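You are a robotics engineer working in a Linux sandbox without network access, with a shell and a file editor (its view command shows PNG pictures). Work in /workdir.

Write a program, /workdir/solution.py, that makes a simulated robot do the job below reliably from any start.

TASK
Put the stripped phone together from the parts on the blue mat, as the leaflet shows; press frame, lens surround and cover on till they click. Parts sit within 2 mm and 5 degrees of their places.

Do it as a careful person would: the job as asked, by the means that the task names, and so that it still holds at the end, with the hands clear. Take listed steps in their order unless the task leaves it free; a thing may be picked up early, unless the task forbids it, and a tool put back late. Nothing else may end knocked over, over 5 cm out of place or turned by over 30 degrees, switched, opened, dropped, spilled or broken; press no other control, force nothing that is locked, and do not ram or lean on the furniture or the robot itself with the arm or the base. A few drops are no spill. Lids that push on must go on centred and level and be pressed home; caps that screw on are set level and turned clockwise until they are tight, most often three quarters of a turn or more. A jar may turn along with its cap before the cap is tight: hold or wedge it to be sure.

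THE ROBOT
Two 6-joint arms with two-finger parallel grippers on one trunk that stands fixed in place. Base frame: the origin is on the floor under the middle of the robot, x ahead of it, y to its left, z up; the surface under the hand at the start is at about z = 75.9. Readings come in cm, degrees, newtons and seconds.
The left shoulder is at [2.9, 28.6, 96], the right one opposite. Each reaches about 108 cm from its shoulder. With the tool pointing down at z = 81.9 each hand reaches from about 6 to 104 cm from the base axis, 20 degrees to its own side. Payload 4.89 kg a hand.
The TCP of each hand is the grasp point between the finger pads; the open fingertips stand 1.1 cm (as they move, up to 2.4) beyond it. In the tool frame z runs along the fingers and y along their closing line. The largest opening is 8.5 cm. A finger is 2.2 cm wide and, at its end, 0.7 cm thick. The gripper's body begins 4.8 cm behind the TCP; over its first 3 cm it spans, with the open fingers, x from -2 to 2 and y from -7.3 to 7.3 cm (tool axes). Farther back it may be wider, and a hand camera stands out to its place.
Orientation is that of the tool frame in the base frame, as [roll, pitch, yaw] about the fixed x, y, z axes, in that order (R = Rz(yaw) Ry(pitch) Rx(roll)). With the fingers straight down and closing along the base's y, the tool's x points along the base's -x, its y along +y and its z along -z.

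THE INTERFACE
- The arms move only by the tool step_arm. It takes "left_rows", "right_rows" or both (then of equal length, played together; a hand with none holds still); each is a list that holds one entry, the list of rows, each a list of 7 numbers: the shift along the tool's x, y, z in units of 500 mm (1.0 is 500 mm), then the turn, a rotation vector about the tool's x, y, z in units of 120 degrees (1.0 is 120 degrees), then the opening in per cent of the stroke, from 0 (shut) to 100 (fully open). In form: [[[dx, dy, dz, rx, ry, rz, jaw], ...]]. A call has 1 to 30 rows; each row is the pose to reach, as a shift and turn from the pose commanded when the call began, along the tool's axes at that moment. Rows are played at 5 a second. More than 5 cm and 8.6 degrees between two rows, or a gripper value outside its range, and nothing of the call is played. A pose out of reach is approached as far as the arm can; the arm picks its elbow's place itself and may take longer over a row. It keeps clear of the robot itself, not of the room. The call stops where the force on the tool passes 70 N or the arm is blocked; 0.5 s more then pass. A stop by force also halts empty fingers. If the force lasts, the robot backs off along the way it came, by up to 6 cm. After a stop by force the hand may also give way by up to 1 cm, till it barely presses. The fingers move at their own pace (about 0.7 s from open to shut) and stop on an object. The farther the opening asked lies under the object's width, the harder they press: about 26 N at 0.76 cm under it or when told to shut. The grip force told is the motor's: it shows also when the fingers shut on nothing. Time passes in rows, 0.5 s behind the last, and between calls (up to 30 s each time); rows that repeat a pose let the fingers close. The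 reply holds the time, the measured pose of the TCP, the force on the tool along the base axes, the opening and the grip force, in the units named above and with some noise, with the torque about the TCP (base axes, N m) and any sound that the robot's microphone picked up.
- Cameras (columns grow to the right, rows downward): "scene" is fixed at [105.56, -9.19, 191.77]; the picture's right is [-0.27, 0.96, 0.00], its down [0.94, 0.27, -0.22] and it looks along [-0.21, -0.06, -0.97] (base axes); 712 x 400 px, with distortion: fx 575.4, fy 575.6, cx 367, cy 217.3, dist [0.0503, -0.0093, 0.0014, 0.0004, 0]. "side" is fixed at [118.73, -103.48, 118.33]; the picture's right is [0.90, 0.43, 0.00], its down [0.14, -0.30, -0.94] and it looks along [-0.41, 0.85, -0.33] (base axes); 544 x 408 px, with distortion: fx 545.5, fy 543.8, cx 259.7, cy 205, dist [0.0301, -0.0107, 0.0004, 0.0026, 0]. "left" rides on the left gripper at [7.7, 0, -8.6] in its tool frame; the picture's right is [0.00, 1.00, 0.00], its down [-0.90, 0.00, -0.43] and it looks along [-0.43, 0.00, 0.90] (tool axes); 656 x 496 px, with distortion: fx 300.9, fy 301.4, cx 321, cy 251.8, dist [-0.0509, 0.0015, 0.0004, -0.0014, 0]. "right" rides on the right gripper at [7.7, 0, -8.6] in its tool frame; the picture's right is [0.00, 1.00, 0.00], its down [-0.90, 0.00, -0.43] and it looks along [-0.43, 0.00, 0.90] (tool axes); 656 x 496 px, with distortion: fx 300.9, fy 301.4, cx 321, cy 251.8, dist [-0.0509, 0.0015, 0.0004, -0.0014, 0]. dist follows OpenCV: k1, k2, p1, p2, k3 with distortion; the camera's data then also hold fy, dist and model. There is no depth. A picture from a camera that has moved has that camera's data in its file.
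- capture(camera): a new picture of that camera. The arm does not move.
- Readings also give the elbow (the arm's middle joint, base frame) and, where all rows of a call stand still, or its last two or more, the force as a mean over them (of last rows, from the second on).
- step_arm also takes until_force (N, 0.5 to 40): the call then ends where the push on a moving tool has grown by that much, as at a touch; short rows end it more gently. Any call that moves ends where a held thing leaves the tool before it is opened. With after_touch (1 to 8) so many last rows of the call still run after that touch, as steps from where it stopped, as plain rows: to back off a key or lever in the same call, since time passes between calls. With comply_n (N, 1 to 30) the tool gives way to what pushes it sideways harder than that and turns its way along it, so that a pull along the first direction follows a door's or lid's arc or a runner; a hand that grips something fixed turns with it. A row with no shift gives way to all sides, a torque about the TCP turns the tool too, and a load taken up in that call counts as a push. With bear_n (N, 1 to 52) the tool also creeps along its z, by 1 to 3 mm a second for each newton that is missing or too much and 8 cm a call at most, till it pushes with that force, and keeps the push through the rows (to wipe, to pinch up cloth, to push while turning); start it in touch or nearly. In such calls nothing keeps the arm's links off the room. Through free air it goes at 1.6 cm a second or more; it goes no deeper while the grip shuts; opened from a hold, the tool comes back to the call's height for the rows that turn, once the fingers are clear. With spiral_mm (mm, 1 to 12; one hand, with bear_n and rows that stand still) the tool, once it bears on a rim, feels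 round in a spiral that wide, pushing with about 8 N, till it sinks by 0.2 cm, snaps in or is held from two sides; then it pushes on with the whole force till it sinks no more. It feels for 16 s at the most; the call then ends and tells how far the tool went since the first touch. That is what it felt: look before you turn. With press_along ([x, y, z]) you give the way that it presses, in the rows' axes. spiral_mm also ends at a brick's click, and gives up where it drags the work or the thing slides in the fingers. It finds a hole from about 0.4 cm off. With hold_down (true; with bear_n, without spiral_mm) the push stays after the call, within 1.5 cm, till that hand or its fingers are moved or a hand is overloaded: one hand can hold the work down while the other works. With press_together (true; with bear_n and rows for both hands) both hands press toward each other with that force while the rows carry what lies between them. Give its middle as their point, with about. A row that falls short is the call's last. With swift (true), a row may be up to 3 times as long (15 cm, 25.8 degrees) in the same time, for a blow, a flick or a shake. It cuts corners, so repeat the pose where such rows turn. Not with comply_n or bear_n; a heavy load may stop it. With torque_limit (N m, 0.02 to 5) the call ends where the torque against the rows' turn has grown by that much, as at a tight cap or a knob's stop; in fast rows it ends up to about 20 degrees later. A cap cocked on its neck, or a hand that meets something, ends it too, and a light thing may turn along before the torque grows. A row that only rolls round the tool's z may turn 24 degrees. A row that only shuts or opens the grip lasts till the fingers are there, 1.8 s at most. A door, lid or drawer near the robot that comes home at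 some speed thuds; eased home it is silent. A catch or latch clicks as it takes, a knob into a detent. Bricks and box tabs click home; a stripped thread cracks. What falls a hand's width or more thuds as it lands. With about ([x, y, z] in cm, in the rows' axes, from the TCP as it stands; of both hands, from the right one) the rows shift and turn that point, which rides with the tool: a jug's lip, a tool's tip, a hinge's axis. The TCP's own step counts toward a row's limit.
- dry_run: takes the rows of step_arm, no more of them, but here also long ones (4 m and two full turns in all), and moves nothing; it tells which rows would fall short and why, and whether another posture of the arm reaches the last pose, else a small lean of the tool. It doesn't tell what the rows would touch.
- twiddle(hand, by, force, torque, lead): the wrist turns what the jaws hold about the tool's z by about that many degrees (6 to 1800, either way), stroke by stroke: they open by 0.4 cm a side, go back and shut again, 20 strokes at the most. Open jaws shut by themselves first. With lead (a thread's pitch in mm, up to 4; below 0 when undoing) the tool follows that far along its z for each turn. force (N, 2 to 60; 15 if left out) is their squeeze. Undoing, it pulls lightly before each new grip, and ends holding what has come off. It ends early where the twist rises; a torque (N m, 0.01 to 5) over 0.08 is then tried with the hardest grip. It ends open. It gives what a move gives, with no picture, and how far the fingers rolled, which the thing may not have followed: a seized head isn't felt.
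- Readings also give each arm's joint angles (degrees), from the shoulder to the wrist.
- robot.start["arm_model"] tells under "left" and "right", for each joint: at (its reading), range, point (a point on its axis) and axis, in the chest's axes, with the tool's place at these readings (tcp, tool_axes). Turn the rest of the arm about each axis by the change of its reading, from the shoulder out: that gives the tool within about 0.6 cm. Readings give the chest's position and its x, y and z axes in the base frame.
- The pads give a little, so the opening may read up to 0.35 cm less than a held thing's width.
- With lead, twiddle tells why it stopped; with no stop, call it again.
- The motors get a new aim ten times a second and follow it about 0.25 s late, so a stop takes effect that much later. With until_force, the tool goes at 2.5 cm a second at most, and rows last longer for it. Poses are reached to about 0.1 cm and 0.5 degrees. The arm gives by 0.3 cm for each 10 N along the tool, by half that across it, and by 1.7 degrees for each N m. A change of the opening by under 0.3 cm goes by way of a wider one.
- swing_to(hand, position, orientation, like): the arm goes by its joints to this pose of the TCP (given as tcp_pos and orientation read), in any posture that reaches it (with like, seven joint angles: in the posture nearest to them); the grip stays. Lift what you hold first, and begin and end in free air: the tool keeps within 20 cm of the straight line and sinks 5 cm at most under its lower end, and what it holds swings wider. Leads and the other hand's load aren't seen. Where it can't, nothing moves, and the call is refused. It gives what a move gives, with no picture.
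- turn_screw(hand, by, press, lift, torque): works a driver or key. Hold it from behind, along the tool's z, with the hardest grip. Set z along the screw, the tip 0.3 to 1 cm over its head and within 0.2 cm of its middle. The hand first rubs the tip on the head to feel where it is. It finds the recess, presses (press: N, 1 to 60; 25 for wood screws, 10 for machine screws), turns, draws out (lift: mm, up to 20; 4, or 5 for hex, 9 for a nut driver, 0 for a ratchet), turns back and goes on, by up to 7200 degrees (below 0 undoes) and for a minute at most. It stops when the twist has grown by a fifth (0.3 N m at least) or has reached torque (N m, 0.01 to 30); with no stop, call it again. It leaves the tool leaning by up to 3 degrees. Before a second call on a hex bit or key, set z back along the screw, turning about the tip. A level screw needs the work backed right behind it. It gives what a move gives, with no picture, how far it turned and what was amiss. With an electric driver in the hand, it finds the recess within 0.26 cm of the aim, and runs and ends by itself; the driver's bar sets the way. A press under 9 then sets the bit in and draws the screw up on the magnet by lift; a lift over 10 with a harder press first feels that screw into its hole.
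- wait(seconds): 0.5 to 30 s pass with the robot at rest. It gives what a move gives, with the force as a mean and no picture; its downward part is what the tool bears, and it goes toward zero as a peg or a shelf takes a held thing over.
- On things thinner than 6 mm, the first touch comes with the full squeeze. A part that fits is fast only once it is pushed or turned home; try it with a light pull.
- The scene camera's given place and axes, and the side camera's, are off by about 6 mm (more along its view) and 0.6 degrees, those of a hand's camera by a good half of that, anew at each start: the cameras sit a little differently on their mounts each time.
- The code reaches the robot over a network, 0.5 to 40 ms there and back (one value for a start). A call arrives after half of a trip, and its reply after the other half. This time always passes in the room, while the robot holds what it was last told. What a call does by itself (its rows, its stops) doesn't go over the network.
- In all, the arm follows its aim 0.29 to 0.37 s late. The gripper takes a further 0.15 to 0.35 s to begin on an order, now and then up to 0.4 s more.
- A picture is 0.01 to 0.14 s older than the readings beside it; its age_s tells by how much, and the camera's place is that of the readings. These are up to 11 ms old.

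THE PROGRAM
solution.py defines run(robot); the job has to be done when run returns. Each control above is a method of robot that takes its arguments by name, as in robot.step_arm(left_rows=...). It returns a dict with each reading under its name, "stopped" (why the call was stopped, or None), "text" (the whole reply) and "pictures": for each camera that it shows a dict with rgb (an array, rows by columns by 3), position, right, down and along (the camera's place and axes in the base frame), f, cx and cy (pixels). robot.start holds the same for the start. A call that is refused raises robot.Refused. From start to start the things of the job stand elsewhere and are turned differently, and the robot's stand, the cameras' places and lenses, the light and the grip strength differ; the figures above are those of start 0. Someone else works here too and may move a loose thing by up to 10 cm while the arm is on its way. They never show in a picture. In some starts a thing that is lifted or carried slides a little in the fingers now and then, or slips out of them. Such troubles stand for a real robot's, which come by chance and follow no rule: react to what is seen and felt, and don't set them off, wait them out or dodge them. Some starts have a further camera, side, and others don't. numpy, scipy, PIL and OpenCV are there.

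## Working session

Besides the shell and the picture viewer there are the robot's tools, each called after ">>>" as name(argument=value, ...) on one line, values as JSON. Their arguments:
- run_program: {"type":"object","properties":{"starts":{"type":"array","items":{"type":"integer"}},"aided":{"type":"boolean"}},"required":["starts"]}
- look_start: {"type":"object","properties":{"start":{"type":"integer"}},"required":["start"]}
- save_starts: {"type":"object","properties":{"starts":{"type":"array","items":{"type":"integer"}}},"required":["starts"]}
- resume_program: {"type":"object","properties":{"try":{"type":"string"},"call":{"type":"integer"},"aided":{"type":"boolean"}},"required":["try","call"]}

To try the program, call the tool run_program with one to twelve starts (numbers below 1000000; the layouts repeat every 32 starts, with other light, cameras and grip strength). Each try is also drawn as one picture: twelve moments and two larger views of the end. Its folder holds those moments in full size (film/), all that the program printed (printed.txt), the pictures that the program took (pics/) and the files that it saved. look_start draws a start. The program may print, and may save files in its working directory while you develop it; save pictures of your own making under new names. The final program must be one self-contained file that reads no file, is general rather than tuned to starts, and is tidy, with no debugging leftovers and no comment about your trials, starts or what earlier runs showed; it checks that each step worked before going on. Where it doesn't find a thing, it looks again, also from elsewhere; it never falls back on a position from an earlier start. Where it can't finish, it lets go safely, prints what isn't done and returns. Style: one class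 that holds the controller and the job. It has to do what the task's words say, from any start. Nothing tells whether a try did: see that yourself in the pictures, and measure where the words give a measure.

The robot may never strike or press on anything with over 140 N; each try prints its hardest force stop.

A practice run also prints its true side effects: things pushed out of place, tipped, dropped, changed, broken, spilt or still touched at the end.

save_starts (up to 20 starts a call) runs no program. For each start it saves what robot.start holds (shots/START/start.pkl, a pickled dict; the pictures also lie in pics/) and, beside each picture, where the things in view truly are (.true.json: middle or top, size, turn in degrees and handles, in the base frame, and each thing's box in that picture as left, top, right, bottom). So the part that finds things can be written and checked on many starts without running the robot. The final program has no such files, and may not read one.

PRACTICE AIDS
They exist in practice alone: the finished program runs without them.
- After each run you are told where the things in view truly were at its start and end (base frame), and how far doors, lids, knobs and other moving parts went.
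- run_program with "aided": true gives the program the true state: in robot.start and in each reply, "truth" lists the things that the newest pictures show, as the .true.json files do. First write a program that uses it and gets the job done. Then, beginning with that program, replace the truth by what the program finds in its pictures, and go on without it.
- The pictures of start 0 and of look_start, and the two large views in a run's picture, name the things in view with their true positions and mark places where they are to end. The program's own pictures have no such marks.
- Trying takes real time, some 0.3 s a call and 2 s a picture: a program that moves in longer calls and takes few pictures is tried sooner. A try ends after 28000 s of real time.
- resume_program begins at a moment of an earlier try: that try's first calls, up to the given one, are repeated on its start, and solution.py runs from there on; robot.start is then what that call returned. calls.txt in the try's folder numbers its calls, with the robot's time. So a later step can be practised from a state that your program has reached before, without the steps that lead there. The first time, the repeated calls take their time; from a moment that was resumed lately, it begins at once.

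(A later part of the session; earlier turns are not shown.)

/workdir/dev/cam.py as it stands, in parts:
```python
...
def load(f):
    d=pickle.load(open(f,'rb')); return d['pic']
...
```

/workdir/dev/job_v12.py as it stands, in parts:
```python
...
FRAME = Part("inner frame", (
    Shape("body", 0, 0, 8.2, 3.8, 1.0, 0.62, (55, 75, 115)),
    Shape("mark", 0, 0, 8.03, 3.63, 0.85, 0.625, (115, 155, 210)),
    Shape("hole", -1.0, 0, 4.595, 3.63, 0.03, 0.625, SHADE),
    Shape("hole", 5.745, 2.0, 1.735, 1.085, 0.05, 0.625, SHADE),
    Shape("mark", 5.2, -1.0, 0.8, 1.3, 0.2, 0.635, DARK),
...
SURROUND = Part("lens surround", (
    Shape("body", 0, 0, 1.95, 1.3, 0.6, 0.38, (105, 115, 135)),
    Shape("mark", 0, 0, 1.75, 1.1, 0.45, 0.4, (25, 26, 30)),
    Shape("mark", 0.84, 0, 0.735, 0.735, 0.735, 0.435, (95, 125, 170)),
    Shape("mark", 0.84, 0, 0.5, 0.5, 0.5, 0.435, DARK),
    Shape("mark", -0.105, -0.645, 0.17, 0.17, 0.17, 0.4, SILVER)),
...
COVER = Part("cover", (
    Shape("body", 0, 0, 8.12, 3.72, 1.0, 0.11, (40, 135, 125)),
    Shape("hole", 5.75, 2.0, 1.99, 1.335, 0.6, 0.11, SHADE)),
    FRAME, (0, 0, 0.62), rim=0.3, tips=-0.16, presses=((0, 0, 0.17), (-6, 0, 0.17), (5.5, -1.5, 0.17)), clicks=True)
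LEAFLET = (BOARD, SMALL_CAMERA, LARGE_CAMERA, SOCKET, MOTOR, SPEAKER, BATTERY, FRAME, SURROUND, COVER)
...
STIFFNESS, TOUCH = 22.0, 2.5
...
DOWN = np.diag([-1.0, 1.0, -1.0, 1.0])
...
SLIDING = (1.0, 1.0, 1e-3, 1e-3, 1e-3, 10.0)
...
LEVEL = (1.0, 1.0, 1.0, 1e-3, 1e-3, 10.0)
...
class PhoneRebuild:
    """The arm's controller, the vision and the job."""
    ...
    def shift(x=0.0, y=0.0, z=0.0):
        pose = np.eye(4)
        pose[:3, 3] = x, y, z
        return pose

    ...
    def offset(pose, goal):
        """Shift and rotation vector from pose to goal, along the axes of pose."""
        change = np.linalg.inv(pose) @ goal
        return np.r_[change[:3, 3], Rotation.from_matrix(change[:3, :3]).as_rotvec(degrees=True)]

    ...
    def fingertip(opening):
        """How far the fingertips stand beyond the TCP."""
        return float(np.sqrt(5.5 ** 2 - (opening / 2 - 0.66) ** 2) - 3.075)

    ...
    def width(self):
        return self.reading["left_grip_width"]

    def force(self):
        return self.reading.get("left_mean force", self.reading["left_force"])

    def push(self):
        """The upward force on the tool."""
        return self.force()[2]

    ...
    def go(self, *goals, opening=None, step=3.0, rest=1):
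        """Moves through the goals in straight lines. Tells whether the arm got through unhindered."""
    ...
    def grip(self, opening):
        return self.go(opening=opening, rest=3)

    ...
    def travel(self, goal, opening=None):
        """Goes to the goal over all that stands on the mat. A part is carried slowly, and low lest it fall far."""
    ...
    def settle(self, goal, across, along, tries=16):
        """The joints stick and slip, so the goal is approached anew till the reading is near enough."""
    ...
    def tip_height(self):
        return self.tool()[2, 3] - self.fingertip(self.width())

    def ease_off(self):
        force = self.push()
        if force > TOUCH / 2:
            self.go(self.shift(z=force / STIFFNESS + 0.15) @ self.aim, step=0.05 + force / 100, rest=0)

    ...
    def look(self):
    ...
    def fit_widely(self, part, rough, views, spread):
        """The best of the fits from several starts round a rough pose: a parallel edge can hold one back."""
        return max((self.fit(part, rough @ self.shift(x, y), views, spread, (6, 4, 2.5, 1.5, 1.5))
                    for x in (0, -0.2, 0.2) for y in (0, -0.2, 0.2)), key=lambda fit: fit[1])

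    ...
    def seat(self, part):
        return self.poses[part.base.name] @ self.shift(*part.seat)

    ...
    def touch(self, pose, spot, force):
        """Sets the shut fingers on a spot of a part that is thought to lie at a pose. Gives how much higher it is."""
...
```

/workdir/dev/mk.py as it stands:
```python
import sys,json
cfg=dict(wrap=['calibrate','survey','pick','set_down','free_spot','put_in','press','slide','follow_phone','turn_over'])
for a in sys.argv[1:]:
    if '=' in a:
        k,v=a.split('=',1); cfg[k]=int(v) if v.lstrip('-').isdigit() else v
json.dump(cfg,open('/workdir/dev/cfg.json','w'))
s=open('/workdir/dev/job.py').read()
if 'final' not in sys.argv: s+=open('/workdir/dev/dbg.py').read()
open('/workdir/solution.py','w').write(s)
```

```bash
cd /workdir && cat dev/dbg.py; grep -n capture runs/035_start114/calls.txt | tail -24; ls runs/035_start114/pics | tail -50 | tr '\n' ' '
```

```text
# ======== debug wrapper (development only)
import pickle, time, json, os, sys, traceback
np.set_printoptions(suppress=True, precision=3, linewidth=220)
CFG = json.load(open('/workdir/dev/cfg.json'))
def log(*a):
    with open('log.txt', 'a') as f: f.write(' '.join(str(x) for x in a) + '\n')
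class Proxy:
    def __init__(s, r): s.r = r; s.start = r.start; s.Refused = r.Refused; s.n = 0; s.last = None; s.truth = r.start.get('truth'); s.hook = None
    def __getattr__(s, name):
        f = getattr(s.r, name)
        def call(**kw):
            if s.hook and name == 'step_arm': s.hook(kw)
            out = f(**kw); s.n += 1
            if out.get('truth'): s.truth = out['truth']
            if name != 'capture':
                with open('steps.txt', 'a') as h:
                    h.write(f"{s.n} t={out.get('clock')} p={out.get('left_tcp_pos')} o={out.get('left_orientation')} F={out.get('left_mean force', out.get('left_force'))} M={out.get('left_moment')} w={out.get('left_grip_width')} g={out.get('left_finger_force')} from={np.round(s.job.aim[:3,3]-s.job.bias,2)} rows={len(kw.get('left_rows',[[]])[0])}\n")
                extra = [l for l in out['text'].split('\n') if not any(l.startswith(k) for k in ('left_', 'right_', 'clock', 'chest', 'left joints allow', "right joints allow", "head pan"))]
                extra = ' | '.join(l for l in extra if l.strip())
                if out['stopped'] or extra: log(f'  [{s.n}] TEXT', out['stopped'], extra[:400])
            return out
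        return call
NAMES = {p.name: p for p in LEAFLET}
class Debug(PhoneRebuild):
    depth = 0
    def rel(s, pose):
        return None if pose is None else (s.offset(s.mat, pose) if s.mat is not None else s.offset(np.eye(4), pose))
    def say(s, *a): log(f'[{s.robot.n}]' + ' ' * s.depth, *a)
    def look(s):
        v = s._view = super().look(); s.k = s.robot.n
        pickle.dump(dict(view=(v.rgb.astype(np.uint8), *v[1:]), state=s.state(), truth=s.robot.truth), open(f'v{s.k:04d}.pkl', 'wb'))
        if s.robot.truth and s.mat is not None:
            things = s.robot.truth['things'] if isinstance(s.robot.truth, dict) else s.robot.truth
            cur = {t['name']: (t['centre'], t.get('yaw'), t.get('tilt'), t.get('foot_top_z')) for t in things if 'size' in t}
            old = s.__dict__.setdefault('_truth', {})
            for k, t in cur.items():
                if k in old and old[k] != t: s.say('   TRUTH', k, t)
            old.update(cur)
        return v
    def state(s):
        d = {k: v for k, v in s.__dict__.items() if k not in ('robot', 'reading', 'depth', 'overview', 'earlier') and not k.startswith('_')}
        return d | {'pads': [(tuple(a), b) for a, b in s.pads], 'held': s.held and s.held.name}
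    def fit(s, part, pose, views, spread, *a, **k):
        p, share = super().fit(part, pose, views, spread, *a, **k)
        if not s.quiet: s.say(f'fit {part.name} v{s.k} n={len(views)} share={share:.2f}', s.rel(p), 'moved', s.offset(pose, p))
        s._fit = part, p, views[-1]
        return p, share
    quiet = 0
    def fit_widely(s, part, pose, views, spread):
        s.quiet += 1; p, share = super().fit_widely(part, pose, views, spread); s.quiet -= 1
        s.say(f'fitw {part.name} v{s.k} share={share:.2f}', s.rel(p), 'moved', s.offset(pose, p)); s._fit = part, p, views[-1]
        return p, share
    def reconcile(s, *a):
        r = super().reconcile(*a); s.say('fix', s.offset(np.eye(4), s.mount_fix), 'pose', s.offset(np.eye(4), r)); return r
    def mistaken(s, part, pose, merit):
        s.quiet += 1; r = super().mistaken(part, pose, merit); s.quiet -= 1
        s.say(f'VETO {merit:.2f}' if r else f'accept {merit:.2f}', s.rel(pose)); return r
    def draw(s, part=None, p=None, v=None):
        if part is None: part, p, v = s._fit
        pts = s.contour(part, p, v)[0]
        if len(pts):
            px = s.project(v, s.apply(p, pts)); lo = np.maximum(px.min(0) - 25, 0).astype(int); hi = (px.max(0) + 25).astype(int)
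            im = v.rgb[lo[1]:hi[1], lo[0]:hi[0], ::-1].astype(np.uint8); z = max(1, int(640 / max(im.shape)))
            im = cv2.resize(im, None, fx=z, fy=z, interpolation=cv2.INTER_CUBIC)
            for q in px: cv2.circle(im, tuple(np.rint(((q - lo + .5) * z - .5) * 16).astype(int).tolist()), 14, (0, 0, 255), -1, cv2.LINE_AA, 4)
            cv2.imwrite(f'f{s.k:04d}_{part.name.replace(" ", "_")}.jpg', im)
    def measure(s, part):
        r = super().measure(part); s.draw(); return r
    def check_hold(s, **k):
        r = super().check_hold(**k); s.draw(); s.say('hold', s.offset(DOWN, s.hold) if s.held else None); return r
    def locate(s, part, guess, *a, **k):
        s.depth += 1; r = super().locate(part, guess, *a, **k); s.depth -= 1
        if r is not None: s.draw(part, r, s._view)
        s.say('locate', part.name, '->', s.rel(r), None if r is None else r[:3, 3]); return r
    def refine(s, *a):
        s.quiet += 1; r = super().refine(*a); s.quiet -= 1; b = max(r, key=lambda f: f[0]); s.say(f'refine {b[0]:.2f}', s.rel(b[1])); return r
    def rock(s, *a):
        s.quiet += 1; r = super().rock(*a); s.quiet -= 1; s.say(f'rock {r[0]:.2f}', s.rel(r[1])); return r
    def search(s, part, view, plane, *a, **k):
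        f = super().search(part, view, plane, *a, **k)
        if s.tilt(plane) < 1: s.say(f'search {part.name}', *[f'{sc:.2f}@{s.rel(p)[[0,1,2,5]].round(1)}' for sc, p in f[:3]])
        return f
    def grasp(s, part, pose, plain=False):
        r = super().grasp(part, pose, plain)
        if not plain and not s.quiet: s.say('grasp', None if r[0] is None else (s.offset(pose, r[0] @ DOWN), round(float(r[1]), 2), round(float(r[2]), 2)))
        return r
    def make_room(s, *a):
        s.quiet += 1; r = super().make_room(*a); s.quiet -= 1
        if r: s.say('MAKE_ROOM', a[0].name, '-> True', s.rel(s.poses[a[0].name])[:2])
        return r
    def settle(s, goal, *a, **k):
        n = s.robot.n; r = super().settle(goal, *a, **k)
        s.say(f'settle x{s.robot.n-n} err', s.tool()[:3, 3] - goal[:3, 3], s.offset(goal, s.tool())[3:], f'F={s.push():.1f}'); return r
    def feel(s, lowest, force, *a, **k):
        n = s.robot.n; r = super().feel(lowest, force, *a, **k)
        s.say(f'feel({force}) {r} x{s.robot.n-n} tips={s.tip_height()-s.mat[2,3]:.3f} at', s.rel(s.tool())[:2], s.reading.get('left_mean force'), 'catches', s.catches); return r
    def grip(s, o, *a, **k):
        r = super().grip(o, *a, **k); s.say(f'grip {o:.2f} -> {s.width()} g={s.reading["left_finger_force"]} F={s.reading.get("left_mean force")} tips={s.tip_height()-s.mat[2,3]:.3f}'); return r
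    def attend(s):
        held = s.held; r = super().attend()
        if held and not s.held: s.say('!!! LOST', held.name, s.rel(s.poses[held.name]))
        return r
    def install(s, part):
        pickle.dump(dict(state=s.state(), overview=[(v.rgb.astype(np.uint8), *v[1:]) for v in s.overview], n=s.robot.n, start={k: v for k, v in s.robot.start.items() if k != 'pictures'}), open(f'state_{LEAFLET.index(part)}.pkl', 'wb'))
        s.say('=== INSTALL', part.name, 't', s.reading['clock'])
        if CFG.get('stop') == LEAFLET.index(part): return False
        return super().install(part)
def wrap(name):
    def method(s, *a, **k):
        s.depth += 1; r = getattr(super(Debug, s), name)(*a, **k); s.depth -= 1
        shown = s.rel(r) if isinstance(r, np.ndarray) and r.shape == (4, 4) else r
        s.say(name.upper(), getattr(a[0], 'name', '') if a else '', '->', shown); return r
    setattr(Debug, name, method)
for name in CFG['wrap']:
    if hasattr(PhoneRebuild, name): wrap(name)
def run(robot):
    t = time.time(); P = Proxy(robot)
    try:
        if CFG.get('resume'):
            d = pickle.load(open(CFG['resume'], 'rb')); P.start = d['start']; P.n = d['n']
            J = Debug(P); P.job = J; J.__dict__.update(d['state']); J.pads = [(Shape(*a), b) for a, b in J.pads]; J.held = NAMES.get(J.held)
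            J.overview = [View(np.float32(v[0]), *v[1:]) for v in d.get('overview', [])]
            if 'left_tcp_pos' in robot.start: J.reading = robot.start
            else: J.go()
            if CFG.get('exp'):
                exec(open(CFG['exp']).read(), globals() | {'J': J})
            else:
                for part in J.loose():
                    if not J.install(part): break
                J.withdraw()
        else:
            J = Debug(P); P.job = J
            if CFG.get('exp'): exec(open(CFG['exp']).read(), globals() | {'J': J})
            else: J.run()
    except Exception:
        log(traceback.format_exc()); print(traceback.format_exc()[-600:])
    print('calls', P.n, 'clock', J.reading['clock'], 'catches', J.catches, f'real {time.time()-t:.0f}s')
374:374 614.2 s capture
397:397 647.1 s capture
399:399 652.5 s capture
401:401 656.2 s capture
403:403 659.1 s capture
413:413 674.8 s capture
415:415 679.1 s capture
511:511 825.9 s capture
513:513 828.6 s capture
515:515 834.2 s capture
517:517 837.9 s capture
519:519 841.0 s capture
612:612 991.4 s capture
614:614 994.2 s capture
616:616 999.8 s capture
618:618 1004.0 s capture
620:620 1007.5 s capture
713:713 1157.6 s capture
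715:715 1160.4 s capture
717:717 1166.0 s capture
719:719 1170.4 s capture
721:721 1173.9 s capture
731:731 1189.6 s capture
733:733 1191.4 s capture
416_left.json 416_left.png 419_left.json 419_left.png 443_left.json 443_left.png 445_left.json 445_left.png 447_left.json 447_left.png 449_left.json 449_left.png 459_left.json 459_left.png 461_left.json 461_left.png 561_left.json 561_left.png 563_left.json 563_left.png 565_left.json 565_left.png 567_left.json 567_left.png 570_left.json 570_left.png 666_left.json 666_left.png 668_left.json 668_left.png 670_left.json 670_left.png 672_left.json 672_left.png 674_left.json 674_left.png 770_left.json 770_left.png 772_left.json 772_left.png 774_left.json 774_left.png 776_left.json 776_left.png 778_left.json 778_left.png 788_left.json 788_left.png 790_left.json 790_left.png 
```

```bash
cd /workdir && sed -n 413,515p runs/035_start114/calls.txt | awk '{printf "%s:%s ", $1, $2}'; cat > solution.py <<'EOF'
def run(robot):
    r = robot.capture(camera="left")
    t = r.get("truth")
    things = t["things"] if isinstance(t, dict) else t
    for x in things:
        if any(k in x["name"] for k in ("cover", "frame", "surround", "chassis", "battery")):
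            print({k: v for k, v in x.items() if k not in ("box",)})
    print(robot.start["text"][:900])
EOF
```

```text
413:674.8 414:679.1 415:679.1 416:680.6 417:682.0 418:683.5 419:685.0 420:686.4 421:688.1 422:689.2 423:690.0 424:692.5 425:694.0 426:695.4 427:696.9 428:698.4 429:699.8 430:701.3 431:703.0 432:704.6 433:705.5 434:707.6 435:709.0 436:710.5 437:712.0 438:713.4 439:714.9 440:716.4 441:718.0 442:718.9 443:721.4 444:722.8 445:724.3 446:725.8 447:727.2 448:728.7 449:730.2 450:731.6 451:733.3 452:734.2 453:736.0 454:737.5 455:739.0 456:740.5 457:741.9 458:743.4 459:744.2 460:746.3 461:747.8 462:749.3 463:750.7 464:752.2 465:753.7 466:755.1 467:756.6 468:762.9 469:764.3 470:765.8 471:767.3 472:768.7 473:770.4 474:772.1 475:773.0 476:775.0 477:776.5 478:778.0 479:779.4 480:780.9 481:782.4 482:783.8 483:785.5 484:786.4 485:788.8 486:790.3 487:791.8 488:793.2 489:794.7 490:796.2 491:797.6 492:799.1 493:800.8 494:801.6 495:803.5 496:805.0 497:806.4 498:807.9 499:809.4 500:810.8 501:812.3 502:813.2 503:815.2 504:816.7 505:818.2 506:819.6 507:821.1 508:822.6 509:823.4 510:825.9 511:825.9 512:828.6 513:828.6 514:834.2 515:834.2 
```

>>> resume_program(try="035_start114", call=510, aided=true)

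```text
start 114: the program ran to its end; ended at 826 s after 1 calls; force stops 0; side effects: none; picture: runs/036_start114/film.png
truly, at the start (base frame, cm): logic board middle [90.6, 11.0, 77.5], turned -90.0 degrees; large camera middle [91.3, 3.2, 77.5], turned -90.0 degrees; small camera middle [91.3, -1.8, 77.5], turned -90.0 degrees; socket board middle [85.3, 3.2, 77.5], turned -90.0 degrees; phone loudspeaker middle [85.3, -2.3, 77.5], turned -90.0 degrees; vibration motor middle [78.3, -2.3, 77.5], turned -90.0 degrees; phone battery middle [80.3, 11.5, 77.5], turned -90.0 degrees; inner frame middle [82.8, 36.8, 77.6], turned -90.0 degrees; lens surround middle [78.3, 3.2, 77.5], turned -90.0 degrees; teal phone cover middle [84.6, 48.3, 77.4], turned -90.0 degrees; phone rebuild leaflet middle [75.9, -31.8, 89.2], turned -101.0 degrees; phone chassis middle [82.8, 24.0, 78.2], turned -90.0 degrees; blue repair mat middle [82.8, 24.0, 77.1], turned -90.0 degrees
truly, at the end (base frame, cm): logic board middle [88.6, 24.0, 78.3], turned -90.0 degrees; large camera middle [89.5, 26.0, 78.4], turned -90.0 degrees; small camera middle [87.7, 26.0, 78.4], turned -90.0 degrees; socket board middle [76.3, 23.6, 78.3], turned -90.0 degrees; phone loudspeaker middle [76.3, 26.3, 78.3], turned -90.0 degrees; vibration motor middle [76.8, 21.3, 78.3], turned -90.0 degrees; phone battery middle [82.0, 24.0, 78.3], turned -90.0 degrees; inner frame middle [82.9, 24.0, 78.4], turned -90.0 degrees; lens surround middle [88.6, 26.0, 78.8], turned -90.0 degrees; teal phone cover middle [82.9, 24.0, 78.8], turned -90.0 degrees; phone chassis middle [82.9, 24.0, 78.2], turned -90.0 degrees; blue repair mat middle [82.8, 24.0, 77.1], turned -90.0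 degrees; solder reel middle [107.2, 30.0, 77.1], turned -90.0 degrees; screw tray middle [102.5, 40.0, 76.6], turned -86.0 degrees; phone rebuild leaflet middle [75.9, -31.8, 89.2], turned -101.0 degrees; tip sponge middle [112.5, 30.0, 76.6]
truly, parts that move: screwdriver swivel turns from 0 (shut) to 360 (open) degrees: 0 at the start, 0 to 0 on the way, 0 at the end; glue remover rod turns from 0 (shut) to 360 (open) degrees: 0 at the start, 0 to 0 on the way, 0 at the end
{'name': 'phone battery', 'centre': [82.0, 24.0, 78.3], 'size': [5.9, 8.6, 0.4], 'yaw': -90.0, 'tilt': 0, 'foot_top_z': [78.1, 78.6]}
{'name': 'inner frame', 'centre': [82.9, 24.0, 78.4], 'size': [7.6, 16.4, 0.6], 'yaw': -90.0, 'tilt': 0, 'foot_top_z': [78.1, 78.7]}
{'name': 'lens surround', 'centre': [88.6, 26.0, 78.8], 'size': [2.6, 3.9, 0.5], 'yaw': -90.0, 'tilt': 0, 'foot_top_z': [78.6, 79.1]}
{'name': 'teal phone cover', 'centre': [82.9, 24.0, 78.8], 'size': [7.4, 16.2, 0.1], 'yaw': -90.0, 'tilt': 0, 'foot_top_z': [78.7, 78.9]}
{'name': 'phone chassis', 'centre': [82.9, 24.0, 78.2], 'size': [7.6, 16.4, 0.5], 'yaw': -90.0, 'tilt': 0, 'foot_top_z': [77.9, 78.4]}
clock: 825.9
left_tcp_pos: [84.39, 24.06, 83.57]
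left_orientation: [-179.8, 0.1, 179.7]
left_force: [0.3, -0.6, 0.3]
left_mean force: [0.02, -0.02, 0.28]
left_moment: [0.0, 0.0, 0.0]
left_grip_width: 8.52
left_finger_force: 0.1
left_joint angles: [3.2, 51.0, 0.0, 61.5, 112.6, 89.9, 2.9]
left_elbow: [38.91, 39.39, 122.92]
right_tcp_pos: [62.25, -22.1, 104.81]
right_orientation: [180.0, 0.0, 180.0]
right_force: [0.2, -0.1, 0.2]
right_mean force: [0.24, 0.07, 0.15]
right_moment: [0.01, -0.02, 0.01]
right_grip_width: 8.52
right_finger_force: 0.1
right_joint angles: [6.5, 13.4, 0.0, 88.9, 102.3, 90.0, 6.5]
right_elbow: [15.8, -40.43, 137.3]
left joints allow a turn about the tool's z of: [170.0, -170.0]
chest position: [0.0, -0.02, 95.99]
chest axes: [[1.0, 0.0, 0.0], [0.0, 1.0, 0.0], [0.0, 0.0, 1.0]]
```

```bash
cd /workdir && cp dev/job_v12.py solution.py && cat >> solution.py <<'EOF'


def run(robot):
    J = PhoneRebuild.__new__(PhoneRebuild)
    import pickle
    class P:
        def __init__(s): s.start = dict(robot.start); s.Refused = robot.Refused
        def __getattr__(s, n): return getattr(robot, n)
    p = P()
    if "arm_model" not in p.start:
        import glob
        d = pickle.load(open(sorted(glob.glob('/workdir/runs/034_start4/state_0.pkl'))[0], 'rb'))
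        p.start["arm_model"] = d['start']['arm_model']
    J.__init__(p)
    J.look()
    J.mat = J.shift(82.87, 24.0, 78.1)
    J.poses = {"chassis": J.mat, "inner frame": J.mat @ J.shift(z=-0.07)}
    J.done = [q.name for q in LEAFLET[:-1]]
    v = J.look()
    print("cover", J.offset(J.mat, J.fit_widely(COVER, J.seat(COVER), [v], LEVEL)[0]).round(3))
    print("frame", J.offset(J.mat, J.fit_widely(FRAME, J.seat(FRAME), [v], LEVEL)[0]).round(3))
    for spot in ((0, 0, 0.17), (-7, 3, 0.17), (-7, -3, 0.17), (7, -3, 0.17), (2.5, 3, 0.17)):
        h = J.touch(J.seat(COVER), spot, TOUCH)
        print(spot, round(h, 3), J.push(), J.catches)
    h = J.touch(J.seat(COVER), (0, 0, 0.17), TOUCH)
    for k in range(16):
        J.go(J.shift(z=-0.1) @ J.aim, step=0.4, rest=3)
        print(k, round(J.tip_height(), 3), J.force(), J.catches, [l for l in J.reading["text"].splitlines() if "heard" in l])
        if J.catches: break
    J.ease_off()
EOF
```

```text
(no output)
```

>>> resume_program(try="035_start114", call=510, aided=true)

```text
start 114: the program ran to its end; ended at 911 s after 58 calls; force stops 0; side effects: ph cover is still touched; picture: runs/037_start114/film.png
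truly, at the start (base frame, cm): logic board middle [90.6, 11.0, 77.5], turned -90.0 degrees; large camera middle [91.3, 3.2, 77.5], turned -90.0 degrees; small camera middle [91.3, -1.8, 77.5], turned -90.0 degrees; socket board middle [85.3, 3.2, 77.5], turned -90.0 degrees; phone loudspeaker middle [85.3, -2.3, 77.5], turned -90.0 degrees; vibration motor middle [78.3, -2.3, 77.5], turned -90.0 degrees; phone battery middle [80.3, 11.5, 77.5], turned -90.0 degrees; inner frame middle [82.8, 36.8, 77.6], turned -90.0 degrees; lens surround middle [78.3, 3.2, 77.5], turned -90.0 degrees; teal phone cover middle [84.6, 48.3, 77.4], turned -90.0 degrees; phone rebuild leaflet middle [75.9, -31.8, 89.2], turned -101.0 degrees; phone chassis middle [82.8, 24.0, 78.2], turned -90.0 degrees; blue repair mat middle [82.8, 24.0, 77.1], turned -90.0 degrees
truly, at the end (base frame, cm): inner frame middle [82.9, 24.0, 78.4], turned -90.0 degrees; lens surround middle [88.7, 26.0, 78.8], turned -89.0 degrees; teal phone cover middle [82.9, 24.0, 78.8], turned -89.0 degrees; phone chassis middle [82.9, 24.0, 78.2], turned -90.0 degrees; blue repair mat middle [82.9, 24.0, 77.1], turned -90.0 degrees; solder reel middle [107.2, 30.0, 77.1], turned -90.0 degrees; screw tray middle [102.5, 40.0, 76.6], turned -86.0 degrees; phone rebuild leaflet middle [75.9, -31.8, 89.2], turned -101.0 degrees; tip sponge middle [112.5, 30.0, 76.6]; wire spool middle [116.5, 14.7, 76.2], turned -48.0 degrees; two-pocket blister tray middle [112.7, 4.7, 76.6], turned -41.0 degrees; one-pocket blister tray middle [115.7, 7.4, 76.2], turned -88.0 degrees; jar lid middle [102.0, 57.5, 82.1], turned -90.0 degrees; alcohol jar middle [102.0, 57.5, 79.2], turned -90.0 degrees; wide padded envelope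 middle [122.0, 26.5, 76.1], turned -37.0 degrees; electric glue remover middle [98.3, -12.2, 77.2], turned -38.0 degrees
truly, parts that move: screwdriver swivel turns from 0 (shut) to 360 (open) degrees: 0 at the start, 0 to 0 on the way, 0 at the end
cover [-0.214 -0.364  0.802 -0.    -0.     0.707]
frame [-0.145 -0.318  0.277 -0.     0.     0.169]
(0, 0, 0.17) 0.01 3.66 0
(-7, 3, 0.17) -0.03 3.35 0
(-7, -3, 0.17) -0.03 1.74 0
(7, -3, 0.17) -0.02 2.14 0
(2.5, 3, 0.17) -0.0 1.96 0
0 78.81 [-0.92, 0.21, 3.95] 0 []
1 78.8 [-1.42, 0.17, 6.05] 0 []
2 78.8 [-1.88, 0.5, 8.15] 0 []
3 78.79 [-5.23, -0.38, 9.99] 0 []
4 78.78 [-6.3, -0.16, 11.76] 0 []
5 78.78 [-2.13, -1.5, 13.42] 0 []
6 78.77 [-4.16, 0.73, 15.27] 0 []
7 78.77 [-3.14, -1.26, 17.22] 0 []
8 78.76 [-5.25, 0.65, 19.01] 0 []
9 78.76 [-5.87, 0.86, 20.79] 0 []
10 78.76 [-3.42, 1.26, 20.84] 0 []
11 78.75 [-6.22, 1.06, 23.04] 0 []
12 78.75 [-6.05, -0.76, 26.25] 0 []
13 78.74 [-5.13, 1.55, 28.18] 0 []
14 78.74 [-6.49, -0.57, 30.0] 0 []
15 78.74 [-6.47, -0.81, 30.2] 0 []
```

```bash
cd /workdir && sed -n 721,786p runs/035_start114/calls.txt | awk '{printf "%s:%s ", $1, $2}'; python3 dev/mk.py
```

```text
721:1173.9 722:1177.2 723:1178.7 724:1180.2 725:1181.6 726:1182.9 727:1184.4 728:1185.8 729:1188.2 730:1189.6 731:1189.6 732:1191.4 733:1191.4 734:1192.9 735:1194.4 736:1195.8 737:1197.3 738:1199.0 739:1200.0 740:1200.9 741:1203.6 742:1205.0 743:1206.5 744:1208.0 745:1209.4 746:1210.9 747:1212.4 748:1214.0 749:1215.7 750:1216.6 751:1218.7 752:1220.1 753:1221.6 754:1223.1 755:1224.5 756:1226.0 757:1227.5 758:1229.1 759:1230.8 760:1231.7 761:1234.1 762:1235.6 763:1237.1 764:1238.5 765:1240.0 766:1241.5 767:1243.0 768:1244.4 769:1246.1 770:1247.0 771:1248.8 772:1250.3 773:1251.8 774:1253.2 775:1254.7 776:1256.1 777:1257.0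 778:1259.1 779:1260.5 780:1262.0 781:1263.5 782:1264.9 783:1266.4 784:1267.3 785:1271.4 
```

>>> run_program(starts=[114], aided=true)

```text
start 114: the program ran to its end; ended at 750 s after 461 calls; force stops 0; side effects: none; picture: runs/038_start114/film.png
truly, at the start (base frame, cm): logic board middle [90.6, 11.0, 77.5], turned -90.0 degrees; large camera middle [91.3, 3.2, 77.5], turned -90.0 degrees; small camera middle [91.3, -1.8, 77.5], turned -90.0 degrees; socket board middle [85.3, 3.2, 77.5], turned -90.0 degrees; phone loudspeaker middle [85.3, -2.3, 77.5], turned -90.0 degrees; vibration motor middle [78.3, -2.3, 77.5], turned -90.0 degrees; phone battery middle [80.3, 11.5, 77.5], turned -90.0 degrees; inner frame middle [82.8, 36.8, 77.6], turned -90.0 degrees; lens surround middle [78.3, 3.2, 77.5], turned -90.0 degrees; teal phone cover middle [84.6, 48.3, 77.4], turned -90.0 degrees; phone rebuild leaflet middle [75.9, -31.8, 89.2], turned -101.0 degrees; phone chassis middle [82.8, 24.0, 78.2], turned -90.0 degrees; blue repair mat middle [82.8, 24.0, 77.1], turned -90.0 degrees
truly, at the end (base frame, cm): logic board middle [88.5, 23.9, 78.3], turned -90.0 degrees; large camera middle [89.4, 25.9, 78.4], turned -90.0 degrees; small camera middle [87.6, 25.9, 78.4], turned -90.0 degrees; socket board middle [76.2, 23.5, 78.3], turned -90.0 degrees; phone loudspeaker middle [76.2, 26.2, 78.3], turned -90.0 degrees; vibration motor middle [76.7, 21.2, 78.3], turned -90.0 degrees; phone battery middle [81.9, 23.9, 78.3], turned -90.0 degrees; inner frame middle [82.8, 23.9, 78.4], turned -90.0 degrees; lens surround middle [88.5, 25.9, 78.8], turned -90.0 degrees; teal phone cover middle [82.8, 23.9, 78.8],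 turned -90.0 degrees; phone chassis middle [82.8, 23.9, 78.2], turned -90.0 degrees; blue repair mat middle [82.8, 24.0, 77.1], turned -90.0 degrees; phone rebuild leaflet middle [75.9, -31.8, 89.2], turned -101.0 degrees; screw tray middle [102.5, 40.0, 76.6], turned -86.0 degrees; solder reel middle [107.2, 30.0, 77.1], turned -90.0 degrees; jar lid middle [102.0, 57.5, 82.1], turned -90.0 degrees
truly, parts that move: glue remover switch slides from 0 (shut) to 6 (open) mm: 0 at the start, 0 to 0 on the way, 0 at the end; screwdriver swivel turns from 0 (shut) to 360 (open) degrees: 0 at the start, 0 to 0 on the way, 0 at the end; glue remover rod turns from 0 (shut) to 360 (open) degrees: 0 at the start, 0 to 0 on the way, 0 at the end
The phone is put together.
calls 461 clock 749.6 catches 3 real 596s
```

```bash
cd /workdir && grep -n "TEXT\|INSTALL" runs/038_start114/log.txt | cut -c1-200 | tail -20; sed -n '/INSTALL lens/,$p' runs/038_start114/log.txt | grep -v "search\|refine\|TRUTH" | cut -c1-220
```

```text
48:[31] === INSTALL logic board t 48.0
74:[61] === INSTALL small camera t 111.0
128:[131] === INSTALL large camera t 224.8
180:[192] === INSTALL socket board t 324.3
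209:[226] === INSTALL vibration motor t 377.8
239:[264] === INSTALL loudspeaker t 436.8
268:[304] === INSTALL battery t 499.8
302:[345] === INSTALL inner frame t 562.6
331:  [380] TEXT None heard: snap
335:[388] === INSTALL lens surround t 629.8
367:  [415] TEXT None heard: snap
373:[423] === INSTALL cover t 685.6
401:  [458] TEXT None heard: snap
[388] === INSTALL lens surround t 629.8
[391] fitw inner frame v391 share=0.76 [-0.014 -0.09  -0.07   0.    -0.     0.548] moved [ 0.058 -0.06  -0.     0.    -0.     0.319]
[397]  accept 0.85 [ -4.514 -20.815  -0.82   -0.      0.      0.158]
[397] locate lens surround -> [ -4.514 -20.815  -0.82   -0.      0.      0.158] [78.263  3.199 77.309]
[397]  grasp (array([ 0.   ,  0.   ,  2.448, -0.   , -0.   ,  0.   ]), 2.6, 0.0)
[401]  feel(2.5) False x3 tips=-0.544 at [ -4.56 -20.87] [0.0, 0.19, 0.04] catches 1
[405]  settle x4 err [ 0.004 -0.015  0.016] [-0.1    0.1   -0.092] F=0.2
[406]  grip 1.95 -> 2.61 g=27.7 F=[0.16, -0.08, -0.02] tips=-0.743
[408]  fit lens surround v408 n=1 share=0.84 [ -4.444 -20.827   0.21    0.108   0.309   0.268] moved [ 0.076 -0.005 -0.001 -0.002  0.189  0.084]
[408]  hold [ 0.077 -0.005 -2.464 -0.002  0.189  0.084]
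[408] PICK lens surround -> True
[410]  fit lens surround v410 n=1 share=0.81 [ 5.526  1.921  1.407  0.238 -0.107  0.279] moved [ 0. -0.  0. -0.  0.  0.]
[410]  hold [ 0.077 -0.005 -2.464 -0.002  0.189  0.084]
[413]  settle x3 err [-0.029  0.032  0.062] [-0.197 -0.111  0.213] F=0.1
  [415] TEXT None heard: snap
[415]  settle x2 err [0.001 0.002 0.09 ] [-0.296 -0.211  0.213] F=2.5
[416]  grip 3.21 -> 3.21 g=0.1 F=[0.51, 0.26, 1.66] tips=0.583
[417] PUT_IN  -> True
[422]  feel(2.5) True x3 tips=0.931 at [5.587 1.921] [-0.33, 0.23, 1.73] catches 2
[423] PRESS lens surround -> (np.float64(0.010926574842414993), True)
[423] === INSTALL cover t 685.6
[426] fitw inner frame v426 share=0.97 [-0.039 -0.025 -0.07   0.    -0.     0.048] moved [-0.024  0.066  0.    -0.    -0.    -0.5  ]
[432]  accept 0.97 [ 1.831 24.302 -0.82   0.    -0.    -0.069]
[432] locate cover -> [ 1.831 24.302 -0.82   0.    -0.    -0.069] [84.569 48.322 77.309]
[432]  grasp (array([0.   , 0.   , 1.335, 0.   , 0.   , 0.   ]), 7.44, 0.0)
[436]  feel(2.5) False x3 tips=-0.555 at [ 1.764 24.294] [0.26, -0.03, -0.09] catches 2
[440]  settle x4 err [-0.067  0.002 -0.008] [-0.1    0.    -0.119] F=-0.1
[441]  grip 6.79 -> 7.44 g=28.2 F=[-0.07, -0.04, 0.24] tips=-0.968
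[443]  fit cover v443 n=1 share=0.86 [ 1.915 24.344  0.177  0.146 -0.1   -0.026] moved [-0.012 -0.008 -0.005 -0.001 -0.115 -0.021]
[443]  hold [ 0.056 -0.008 -1.332 -0.001 -0.115 -0.021]
[443] PICK cover -> True
[445]  fit cover v445 n=1 share=0.72 [-0.218  0.07   1.675  0.124 -0.088 -0.04 ] moved [ 0.     0.    -0.     0.    -0.    -0.004]
[445]  fit cover v445 n=1 share=0.67 [-0.217  0.075  1.676  0.125 -0.057 -0.021] moved [0.001 0.005 0.    0.001 0.03  0.016]
[445]  fit cover v445 n=1 share=0.77 [-0.215  0.095  1.726  0.123 -0.337  0.063] moved [ 0.003  0.025  0.051 -0.001 -0.25   0.1  ]
[445]  hold [ 0.057 -0.003 -1.331 -0.    -0.085 -0.005]
[448]  settle x3 err [-0.058 -0.003  0.005] [-0.1   -0.085  0.002] F=-0.0
[451]  settle x3 err [-0.028 -0.023  0.235] [-0.1   -0.085  0.102] F=4.0
[452]  grip 8.04 -> 8.04 g=0.2 F=[-0.11, 0.09, 0.19] tips=0.777
[453] PUT_IN  -> True
  [458] TEXT None heard: snap
[458]  feel(2.5) True x3 tips=0.702 at [-0.111 -0.055] [0.0, -0.2, 2.06] catches 3
[459] PRESS cover -> (np.float64(-0.018649713840943605), True)
```

```bash
cd /workdir && cat > dev/probe_head.py <<'EOF'


def run(robot):
    J = PhoneRebuild.__new__(PhoneRebuild)
    import pickle
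    class P:
        def __init__(s): s.start = dict(robot.start); s.Refused = robot.Refused
        def __getattr__(s, n):
            def f(**k):
                r = getattr(robot, n)(**k)
                h = [l for l in r["text"].splitlines() if "heard" in l]
                if h: print("   ", h)
                if r.get("truth"): s.truth = r["truth"]
                return r
            return f
    p = P()
    d = pickle.load(open('/workdir/runs/038_start114/state_9.pkl', 'rb'))
    p.start["arm_model"] = d['start']['arm_model']
    J.__init__(p)
    for k in ("mount_fix", "mat", "poses", "done"): J.__dict__[k] = d['state'][k]
    J.look()
    def truth():
        t = p.truth; things = t["things"] if isinstance(t, dict) else t
        for x in things:
            if any(k in x["name"] for k in ("cover", "frame", "surround", "chassis")): print("   ", x["name"], x["centre"], x["yaw"], x["tilt"], x["foot_top_z"])
EOF
cp dev/job_v12.py solution.py && cat dev/probe_head.py >> solution.py && cat >> solution.py <<'EOF'
    v = J.look(); truth()
    for part in (FRAME, SURROUND, COVER):
        J.done = []
        pose, share = J.fit_widely(part, J.shift(0.1, 0.05) @ J.seat(part), [v], SLIDING)
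        print(part.name, J.offset(J.mat, pose).round(3), share)
        if part is SURROUND: sp = pose
    J.done = [q.name for q in LEAFLET]; J.poses[COVER.name] = J.seat(COVER)
    for spot in ((-1.4, 0, 0.4), (1.4, 0, 0.47), (0, 0, 0.47)):
        h = J.touch(sp, spot, TOUCH)
        print(spot, round(h, 3), J.push(), J.catches)
    for k in range(12):
        J.go(J.shift(z=-0.1) @ J.aim, step=0.4, rest=3)
        print(k, round(J.tip_height(), 3), J.force(), J.catches)
        if J.catches: break
    J.ease_off()
    tool = sp @ J.shift(z=0.24 + J.fingertip(2.6)) @ DOWN
    J.travel(J.shift(z=1) @ tool, opening=3.4)
    J.settle(tool, 0.1, 0.03)
    J.grip(2.0); print(J.width(), J.reading["left_finger_force"])
    for k in range(8):
        J.go(J.shift(z=0.1) @ J.aim, step=0.4, rest=3)
        print(k, round(J.tip_height(), 3), J.force(), J.catches, J.width())
    J.look(); truth()
EOF
```

```text
(no output)
```

>>> resume_program(try="035_start114", call=510, aided=true)

```text
start 114: the program ran to its end; ended at 889 s after 44 calls; force stops 0; side effects: none; picture: runs/039_start114/film.png
truly, at the start (base frame, cm): logic board middle [90.6, 11.0, 77.5], turned -90.0 degrees; large camera middle [91.3, 3.2, 77.5], turned -90.0 degrees; small camera middle [91.3, -1.8, 77.5], turned -90.0 degrees; socket board middle [85.3, 3.2, 77.5], turned -90.0 degrees; phone loudspeaker middle [85.3, -2.3, 77.5], turned -90.0 degrees; vibration motor middle [78.3, -2.3, 77.5], turned -90.0 degrees; phone battery middle [80.3, 11.5, 77.5], turned -90.0 degrees; inner frame middle [82.8, 36.8, 77.6], turned -90.0 degrees; lens surround middle [78.3, 3.2, 77.5], turned -90.0 degrees; teal phone cover middle [84.6, 48.3, 77.4], turned -90.0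 degrees; phone rebuild leaflet middle [75.9, -31.8, 89.2], turned -101.0 degrees; phone chassis middle [82.8, 24.0, 78.2], turned -90.0 degrees; blue repair mat middle [82.8, 24.0, 77.1], turned -90.0 degrees
truly, at the end (base frame, cm): inner frame middle [82.8, 24.0, 78.5], turned -90.0 degrees; lens surround middle [88.6, 26.0, 78.9], turned -89.0 degrees; teal phone cover middle [82.8, 24.0, 78.9], turned -90.0 degrees; phone chassis middle [82.9, 24.0, 78.2], turned -90.0 degrees; blue repair mat middle [82.8, 24.0, 77.1], turned -90.0 degrees; solder reel middle [107.2, 30.0, 77.1], turned -90.0 degrees; screw tray middle [102.5, 40.0, 76.6], turned -86.0 degrees; tip sponge middle [112.5, 30.0, 76.6]; phone rebuild leaflet middle [75.9, -31.8, 89.2], turned -101.0 degrees; wire spool middle [116.5, 14.7, 76.2], turned -48.0 degrees; two-pocket blister tray middle [112.7, 4.7, 76.6], turned -41.0 degrees; one-pocket blister tray middle [115.7, 7.4, 76.2], turned -88.0 degrees; wide padded envelope middle [122.0, 26.5, 76.1], turned -37.0 degrees; white-battery phone middle [122.3, 26.6, 76.9], turned -38.0 degrees; jar lid middle [102.0, 57.5, 82.1], turned -90.0 degrees; alcohol jar middle [102.0, 57.5, 79.2], turned -90.0 degrees
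    inner frame [82.9, 24.0, 78.4] -90.0 0 [78.1, 78.7]
    lens surround [88.6, 26.0, 78.8] -90.0 0 [78.6, 79.1]
    teal phone cover [82.9, 24.0, 78.8] -90.0 0 [78.7, 78.9]
    phone chassis [82.9, 24.0, 78.2] -90.0 0 [77.9, 78.4]
inner frame [-0.11  -0.047 -0.07   0.    -0.     0.452] 0.4091816367265469
lens surround [ 5.837  2.011  0.45   0.    -0.     0.441] 0.8518518518518519
cover [ 0.083  0.005  0.55   0.    -0.     0.483] 0.8842592592592593
    ['heard: snap']
(-1.4, 0, 0.4) 0.05 3.5 1
    ['heard: pop']
(1.4, 0, 0.47) -0.02 2.57 0
(0, 0, 0.47) -0.01 3.73 0
0 79.03 [-1.29, 0.4, 5.29] 0
1 79.03 [-1.72, 0.22, 7.12] 0
2 79.02 [-2.34, 0.24, 8.99] 0
3 79.02 [-2.28, 0.36, 9.14] 0
4 79.01 [-2.66, 0.47, 11.18] 0
5 79.01 [-3.45, 0.52, 12.8] 0
6 79.0 [-3.86, 0.57, 14.38] 0
7 79.0 [-4.46, 0.28, 15.8] 0
    ['heard: pop']
8 78.99 [-4.76, 0.65, 17.89] -1
2.04 1.1
0 79.052 [-0.9, -2.6, 2.52] -1 2.04
1 79.082 [1.53, -3.41, 0.83] -1 2.04
2 79.102 [1.21, -2.42, 0.46] -1 2.04
3 79.262 [1.14, -1.79, 0.22] -1 2.04
4 79.351 [0.01, -0.53, 0.11] -1 2.01
5 79.481 [-0.27, 0.0, 0.0] -1 2.01
6 79.551 [-0.12, 0.3, 0.03] -1 2.01
7 79.651 [-0.04, 0.22, -0.07] -1 2.01
    inner frame [82.8, 24.0, 78.5] -90.0 0 [78.2, 78.8]
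    lens surround [88.6, 26.0, 78.9] -89.0 0 [78.7, 79.2]
    teal phone cover [82.8, 24.0, 78.9] -90.0 0 [78.8, 79.0]
    phone chassis [82.9, 24.0, 78.2] -90.0 0 [77.9, 78.4]
```

```bash
cd /workdir && grep -h "heard" runs/*/log.txt | sed 's/.*heard: //' | cut -c1-60 | sort | uniq -c | sort -rn | head -20; grep -l "heard: .*pop" runs/*/log.txt | wc -l; ls runs/*/log.txt | wc -l; for f in $(grep -l "heard: .*pop" runs/0[2-3]*/log.txt); do echo == $f; grep -n "heard\|=== INSTALL \(inner\|lens\|cover\)" $f | grep -v thud | cut -c1-100; done | head -80
```

```text
    109 snap
      4 pop
4
84
== runs/027_start72/log.txt
338:[366] === INSTALL inner frame t 650.5
361:  [389] TEXT None heard: snap
367:[401] === INSTALL lens surround t 706.0
395:  [424] TEXT None heard: snap
396:  [425] TEXT None heard: pop
400:  [432] TEXT None heard: snap
403:[433] === INSTALL cover t 758.9
431:  [468] TEXT None heard: snap
== runs/028_start86/log.txt
426:[429] === INSTALL inner frame t 808.3
449:  [455] TEXT None heard: snap
455:[466] === INSTALL lens surround t 868.4
478:  [491] TEXT None heard: snap
479:  [494] TEXT None heard: pop
480:  [495] TEXT None heard: snap
486:[506] === INSTALL cover t 933.2
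515:  [552] TEXT None heard: snap
== runs/029_start11/log.txt
49:[31] === INSTALL inner frame t 52.8
71:  [52] TEXT None heard: snap
429:  [244] TEXT None heard: snap
430:  [245] TEXT None heard: pop
434:  [252] TEXT None heard: snap
== runs/034_start25/log.txt
49:[32] === INSTALL inner frame t 50.2
70:  [52] TEXT None heard: snap
77:[61] === INSTALL lens surround t 118.0
136:  [127] TEXT None heard: pop
```

```bash
cd /workdir && sed -n 392,402p runs/027_start72/log.txt | cut -c1-200; sed -n '/^42[2-6] /p;/^43[0-2] /p' runs/027_start72/steps.txt | cut -c1-220; echo; sed -n 475,485p runs/028_start86/log.txt | cut -c1-200; sed -n '/^49[0-7] /p' runs/028_start86/steps.txt | cut -c1-220; echo; sed -n 426,436p runs/029_start11/log.txt | cut -c1-200;  sed -n 130,140p runs/034_start25/log.txt | cut -c1-200
```

```text
[421]  fit lens surround v421 n=1 share=0.85 [5.712 1.889 1.275 0.183 0.17  0.132] moved [ 0.    -0.     0.     0.     0.    -0.001]
[421]  hold [ 0.047  0.    -2.434  0.     0.237 -0.162]
[423]  settle x2 err [-0.011  0.006 -0.037] [-0.101  0.237 -0.259] F=-0.3
  [424] TEXT None heard: snap
  [425] TEXT None heard: pop
[425]  settle x2 err [-0.001 -0.004  0.098] [-0.001  0.237 -0.259] F=2.4
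[426]  grip 3.19 -> 3.23 g=0.3 F=[-0.04, -0.81, 1.45] tips=0.575
[427] PUT_IN  -> True
  [432] TEXT None heard: snap
[432]  feel(2.5) True x3 tips=0.921 at [5.749 2.05 ] [-0.29, -0.3, 2.16] catches 2
[433] PRESS lens surround -> (np.float64(0.0009848154846281432), True)
422 t=743.3 p=[83.5, 10.99, 81.33] o=[179.9, 0.0, -179.8] F=[0.55, -0.06, 0.08] M=[0.04, 0.03, -0.01] w=2.59 g=20.2 from=[83.54 11.07 82.01] rows=4
423 t=744.7 p=[83.53, 11.08, 81.32] o=[179.9, 0.0, -179.8] F=[0.31, 0.21, -0.26] M=[-0.03, -0.01, 0.01] w=2.59 g=20.2 from=[83.54 11.07 81.36] rows=4
424 t=745.9 p=[83.52, 11.02, 81.09] o=[179.9, 0.1, -179.8] F=[-0.06, 1.66, 3.41] M=[0.01, 0.02, 0.01] w=2.59 g=20.7 from=[83.56 11.1  81.37] rows=3
425 t=747.3 p=[83.54, 11.07, 81.1] o=[-180.0, 0.0, -179.8] F=[-0.71, -1.54, 2.4] M=[-0.04, 0.03, 0.0] w=2.59 g=19.6 from=[83.54 11.07 81.  ] rows=4
426 t=749.3 p=[83.54, 11.05, 81.04] o=[-180.0, 0.0, -179.8] F=[-0.04, -0.81, 1.45] M=[-0.01, -0.01, 0.01] w=3.23 g=0.3 from=[83.55 11.09 81.  ] rows=3
430 t=754.7 p=[83.55, 11.09, 81.63] o=[180.0, 0.0, 179.7] F=[-0.27, -0.05, -0.3] M=[0.0, -0.01, 0.03] w=0.0 g=25.9 from=[83.6  11.07 81.93] rows=4
431 t=756.1 p=[83.57, 11.07, 81.44] o=[180.0, 0.0, 179.7] F=[-0.02, -0.25, 0.04] M=[0.03, 0.01, -0.04] w=0.0 g=25.7 from=[83.6  11.07 81.75] rows=4
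432 t=757.5 p=[83.55, 11.03, 81.43] o=[180.0, 0.0, 179.7] F=[-0.29, -0.3, 2.16] M=[-0.03, 0.0, 0.01] w=0.0 g=24.3 from=[83.6  11.07 81.57] rows=4

[486]  fit lens surround v486 n=1 share=0.93 [ 5.583  1.995  1.333 -0.129 -0.259 -0.021] moved [-0.     0.    -0.    -0.     0.     0.001]
[486]  hold [ 0.029  0.006 -2.46  -0.     0.373  0.061]
[490]  settle x4 err [-0.015  0.057  0.048] [ 0.1   -0.227 -0.03 ] F=-0.1
  [491] TEXT None heard: snap
  [494] TEXT None heard: pop
  [495] TEXT None heard: snap
[497]  settle x7 err [-0.015  0.017  0.098] [ 0.1   -0.027 -0.03 ] F=2.2
[498]  grip 3.21 -> 3.22 g=0.4 F=[-0.48, -0.16, 1.52] tips=0.586
[499] PUT_IN  -> True
[505]  feel(2.5) True x4 tips=0.933 at [5.699 1.918] [-0.58, 0.06, 3.5] catches 2
[506] PRESS lens surround -> (np.float64(0.012380049902503742), True)
490 t=910.2 p=[88.53, 10.97, 81.42] o=[-179.9, 0.6, -179.8] F=[-0.19, -0.23, -0.06] M=[0.02, 0.04, -0.01] w=2.61 g=23.9 from=[88.59 10.87 81.4 ] rows=4
491 t=911.6 p=[88.49, 10.97, 81.09] o=[-179.9, 0.5, -179.8] F=[1.67, -0.33, 1.32] M=[-0.01, 0.05, -0.01] w=2.61 g=24.1 from=[88.6  10.85 81.4 ] rows=4
492 t=913.0 p=[88.52, 10.97, 81.1] o=[-179.9, 0.5, -179.8] F=[0.3, -0.24, 1.11] M=[0.03, 0.06, -0.02] w=2.61 g=23.5 from=[88.54 10.91 80.99] rows=4
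493 t=914.5 p=[88.51, 10.97, 81.09] o=[-179.9, 0.4, -179.8] F=[0.05, -0.06, 1.81] M=[0.02, 0.11, 0.02] w=2.61 g=24.5 from=[88.56 10.89 80.99] rows=4
494 t=915.9 p=[88.5, 10.94, 81.09] o=[-179.9, 0.6, -179.8] F=[-0.19, 0.3, 3.06] M=[0.0, 0.01, -0.01] w=2.61 g=24.0 from=[88.57 10.87 80.95] rows=4
495 t=917.4 p=[88.49, 10.95, 81.09] o=[-179.9, 0.4, -179.8] F=[0.35, 0.01, 2.1] M=[0.02, 0.09, -0.01] w=2.61 g=24.1 from=[88.59 10.85 80.95] rows=4
496 t=918.8 p=[88.48, 10.93, 81.08] o=[-179.9, 0.4, -179.8] F=[0.49, 1.19, 3.79] M=[0.0, 0.15, -0.01] w=2.61 g=24.4 from=[88.6  10.84 80.95] rows=4
497 t=920.2 p=[88.53, 10.93, 81.09] o=[-179.9, 0.4, -179.8] F=[-1.09, 0.34, 2.17] M=[-0.01, 0.17, 0.0] w=2.61 g=23.9 from=[88.62 10.83 80.95] rows=4

[237]  fit lens surround v237 n=1 share=0.88 [ 5.696  1.987  1.477 -0.218  0.114 -0.391] moved [-0.  0. -0.  0.  0.  0.]
[237]  hold [ 0.049  0.002 -2.467  0.003  0.126 -0.013]
[241]  settle x4 err [0.043 0.026 0.008] [0.197 0.026 0.261] F=-0.2
  [244] TEXT None heard: snap
  [245] TEXT None heard: pop
[245]  settle x4 err [-0.007  0.006  0.1  ] [0.197 0.126 0.26 ] F=1.3
[246]  grip 3.20 -> 3.19 g=0.1 F=[-0.21, 0.42, 1.4] tips=0.581
[247] PUT_IN  -> True
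  [252] TEXT None heard: snap
[253]  feel(2.5) True x4 tips=0.940 at [5.698 2.025] [0.38, 0.09, 2.13] catches 2
[254] PRESS lens surround -> (np.float64(0.020272663624581355), True)
[119]  refine 0.17 [   1.423   -0.032   -0.518   -2.06   -29.724 -176.728]
[119]  refine 0.15 [   1.422   -0.166   -0.313   -3.723  -30.417 -175.22 ]
[119]  accept 0.57 [ 3.377 -4.754 -0.48  68.906 -1.224  0.614]
[119] locate lens surround -> [ 3.377 -4.754 -0.48  68.906 -1.224  0.614] [86.229 -0.77  77.643]
[119]  grasp (array([ -0.91 ,   0.923,   0.681, -61.986,  -0.   ,  -0.   ]), 1.56, 2.16)
[126]  feel(2.5) True x5 tips=0.101 at [ 2.415 -5.027] [0.26, -0.51, 2.35] catches 1
  [127] TEXT None heard: pop
[127]  grip -0.35 -> 0.49 g=20.8 F=[-0.69, 4.32, 6.78] tips=0.351
[129]     TRUTH inner frame ([82.6, 1.4, 82.2], -88.0, 61, [78.6, 85.8])
[129]     TRUTH lens surround ([86.1, -1.2, 78.2], -90.0, 68, [76.9, 79.5])
[129]     TRUTH phone chassis ([82.8, 3.9, 78.2], -90.0, 0, [77.9, 78.4])
```

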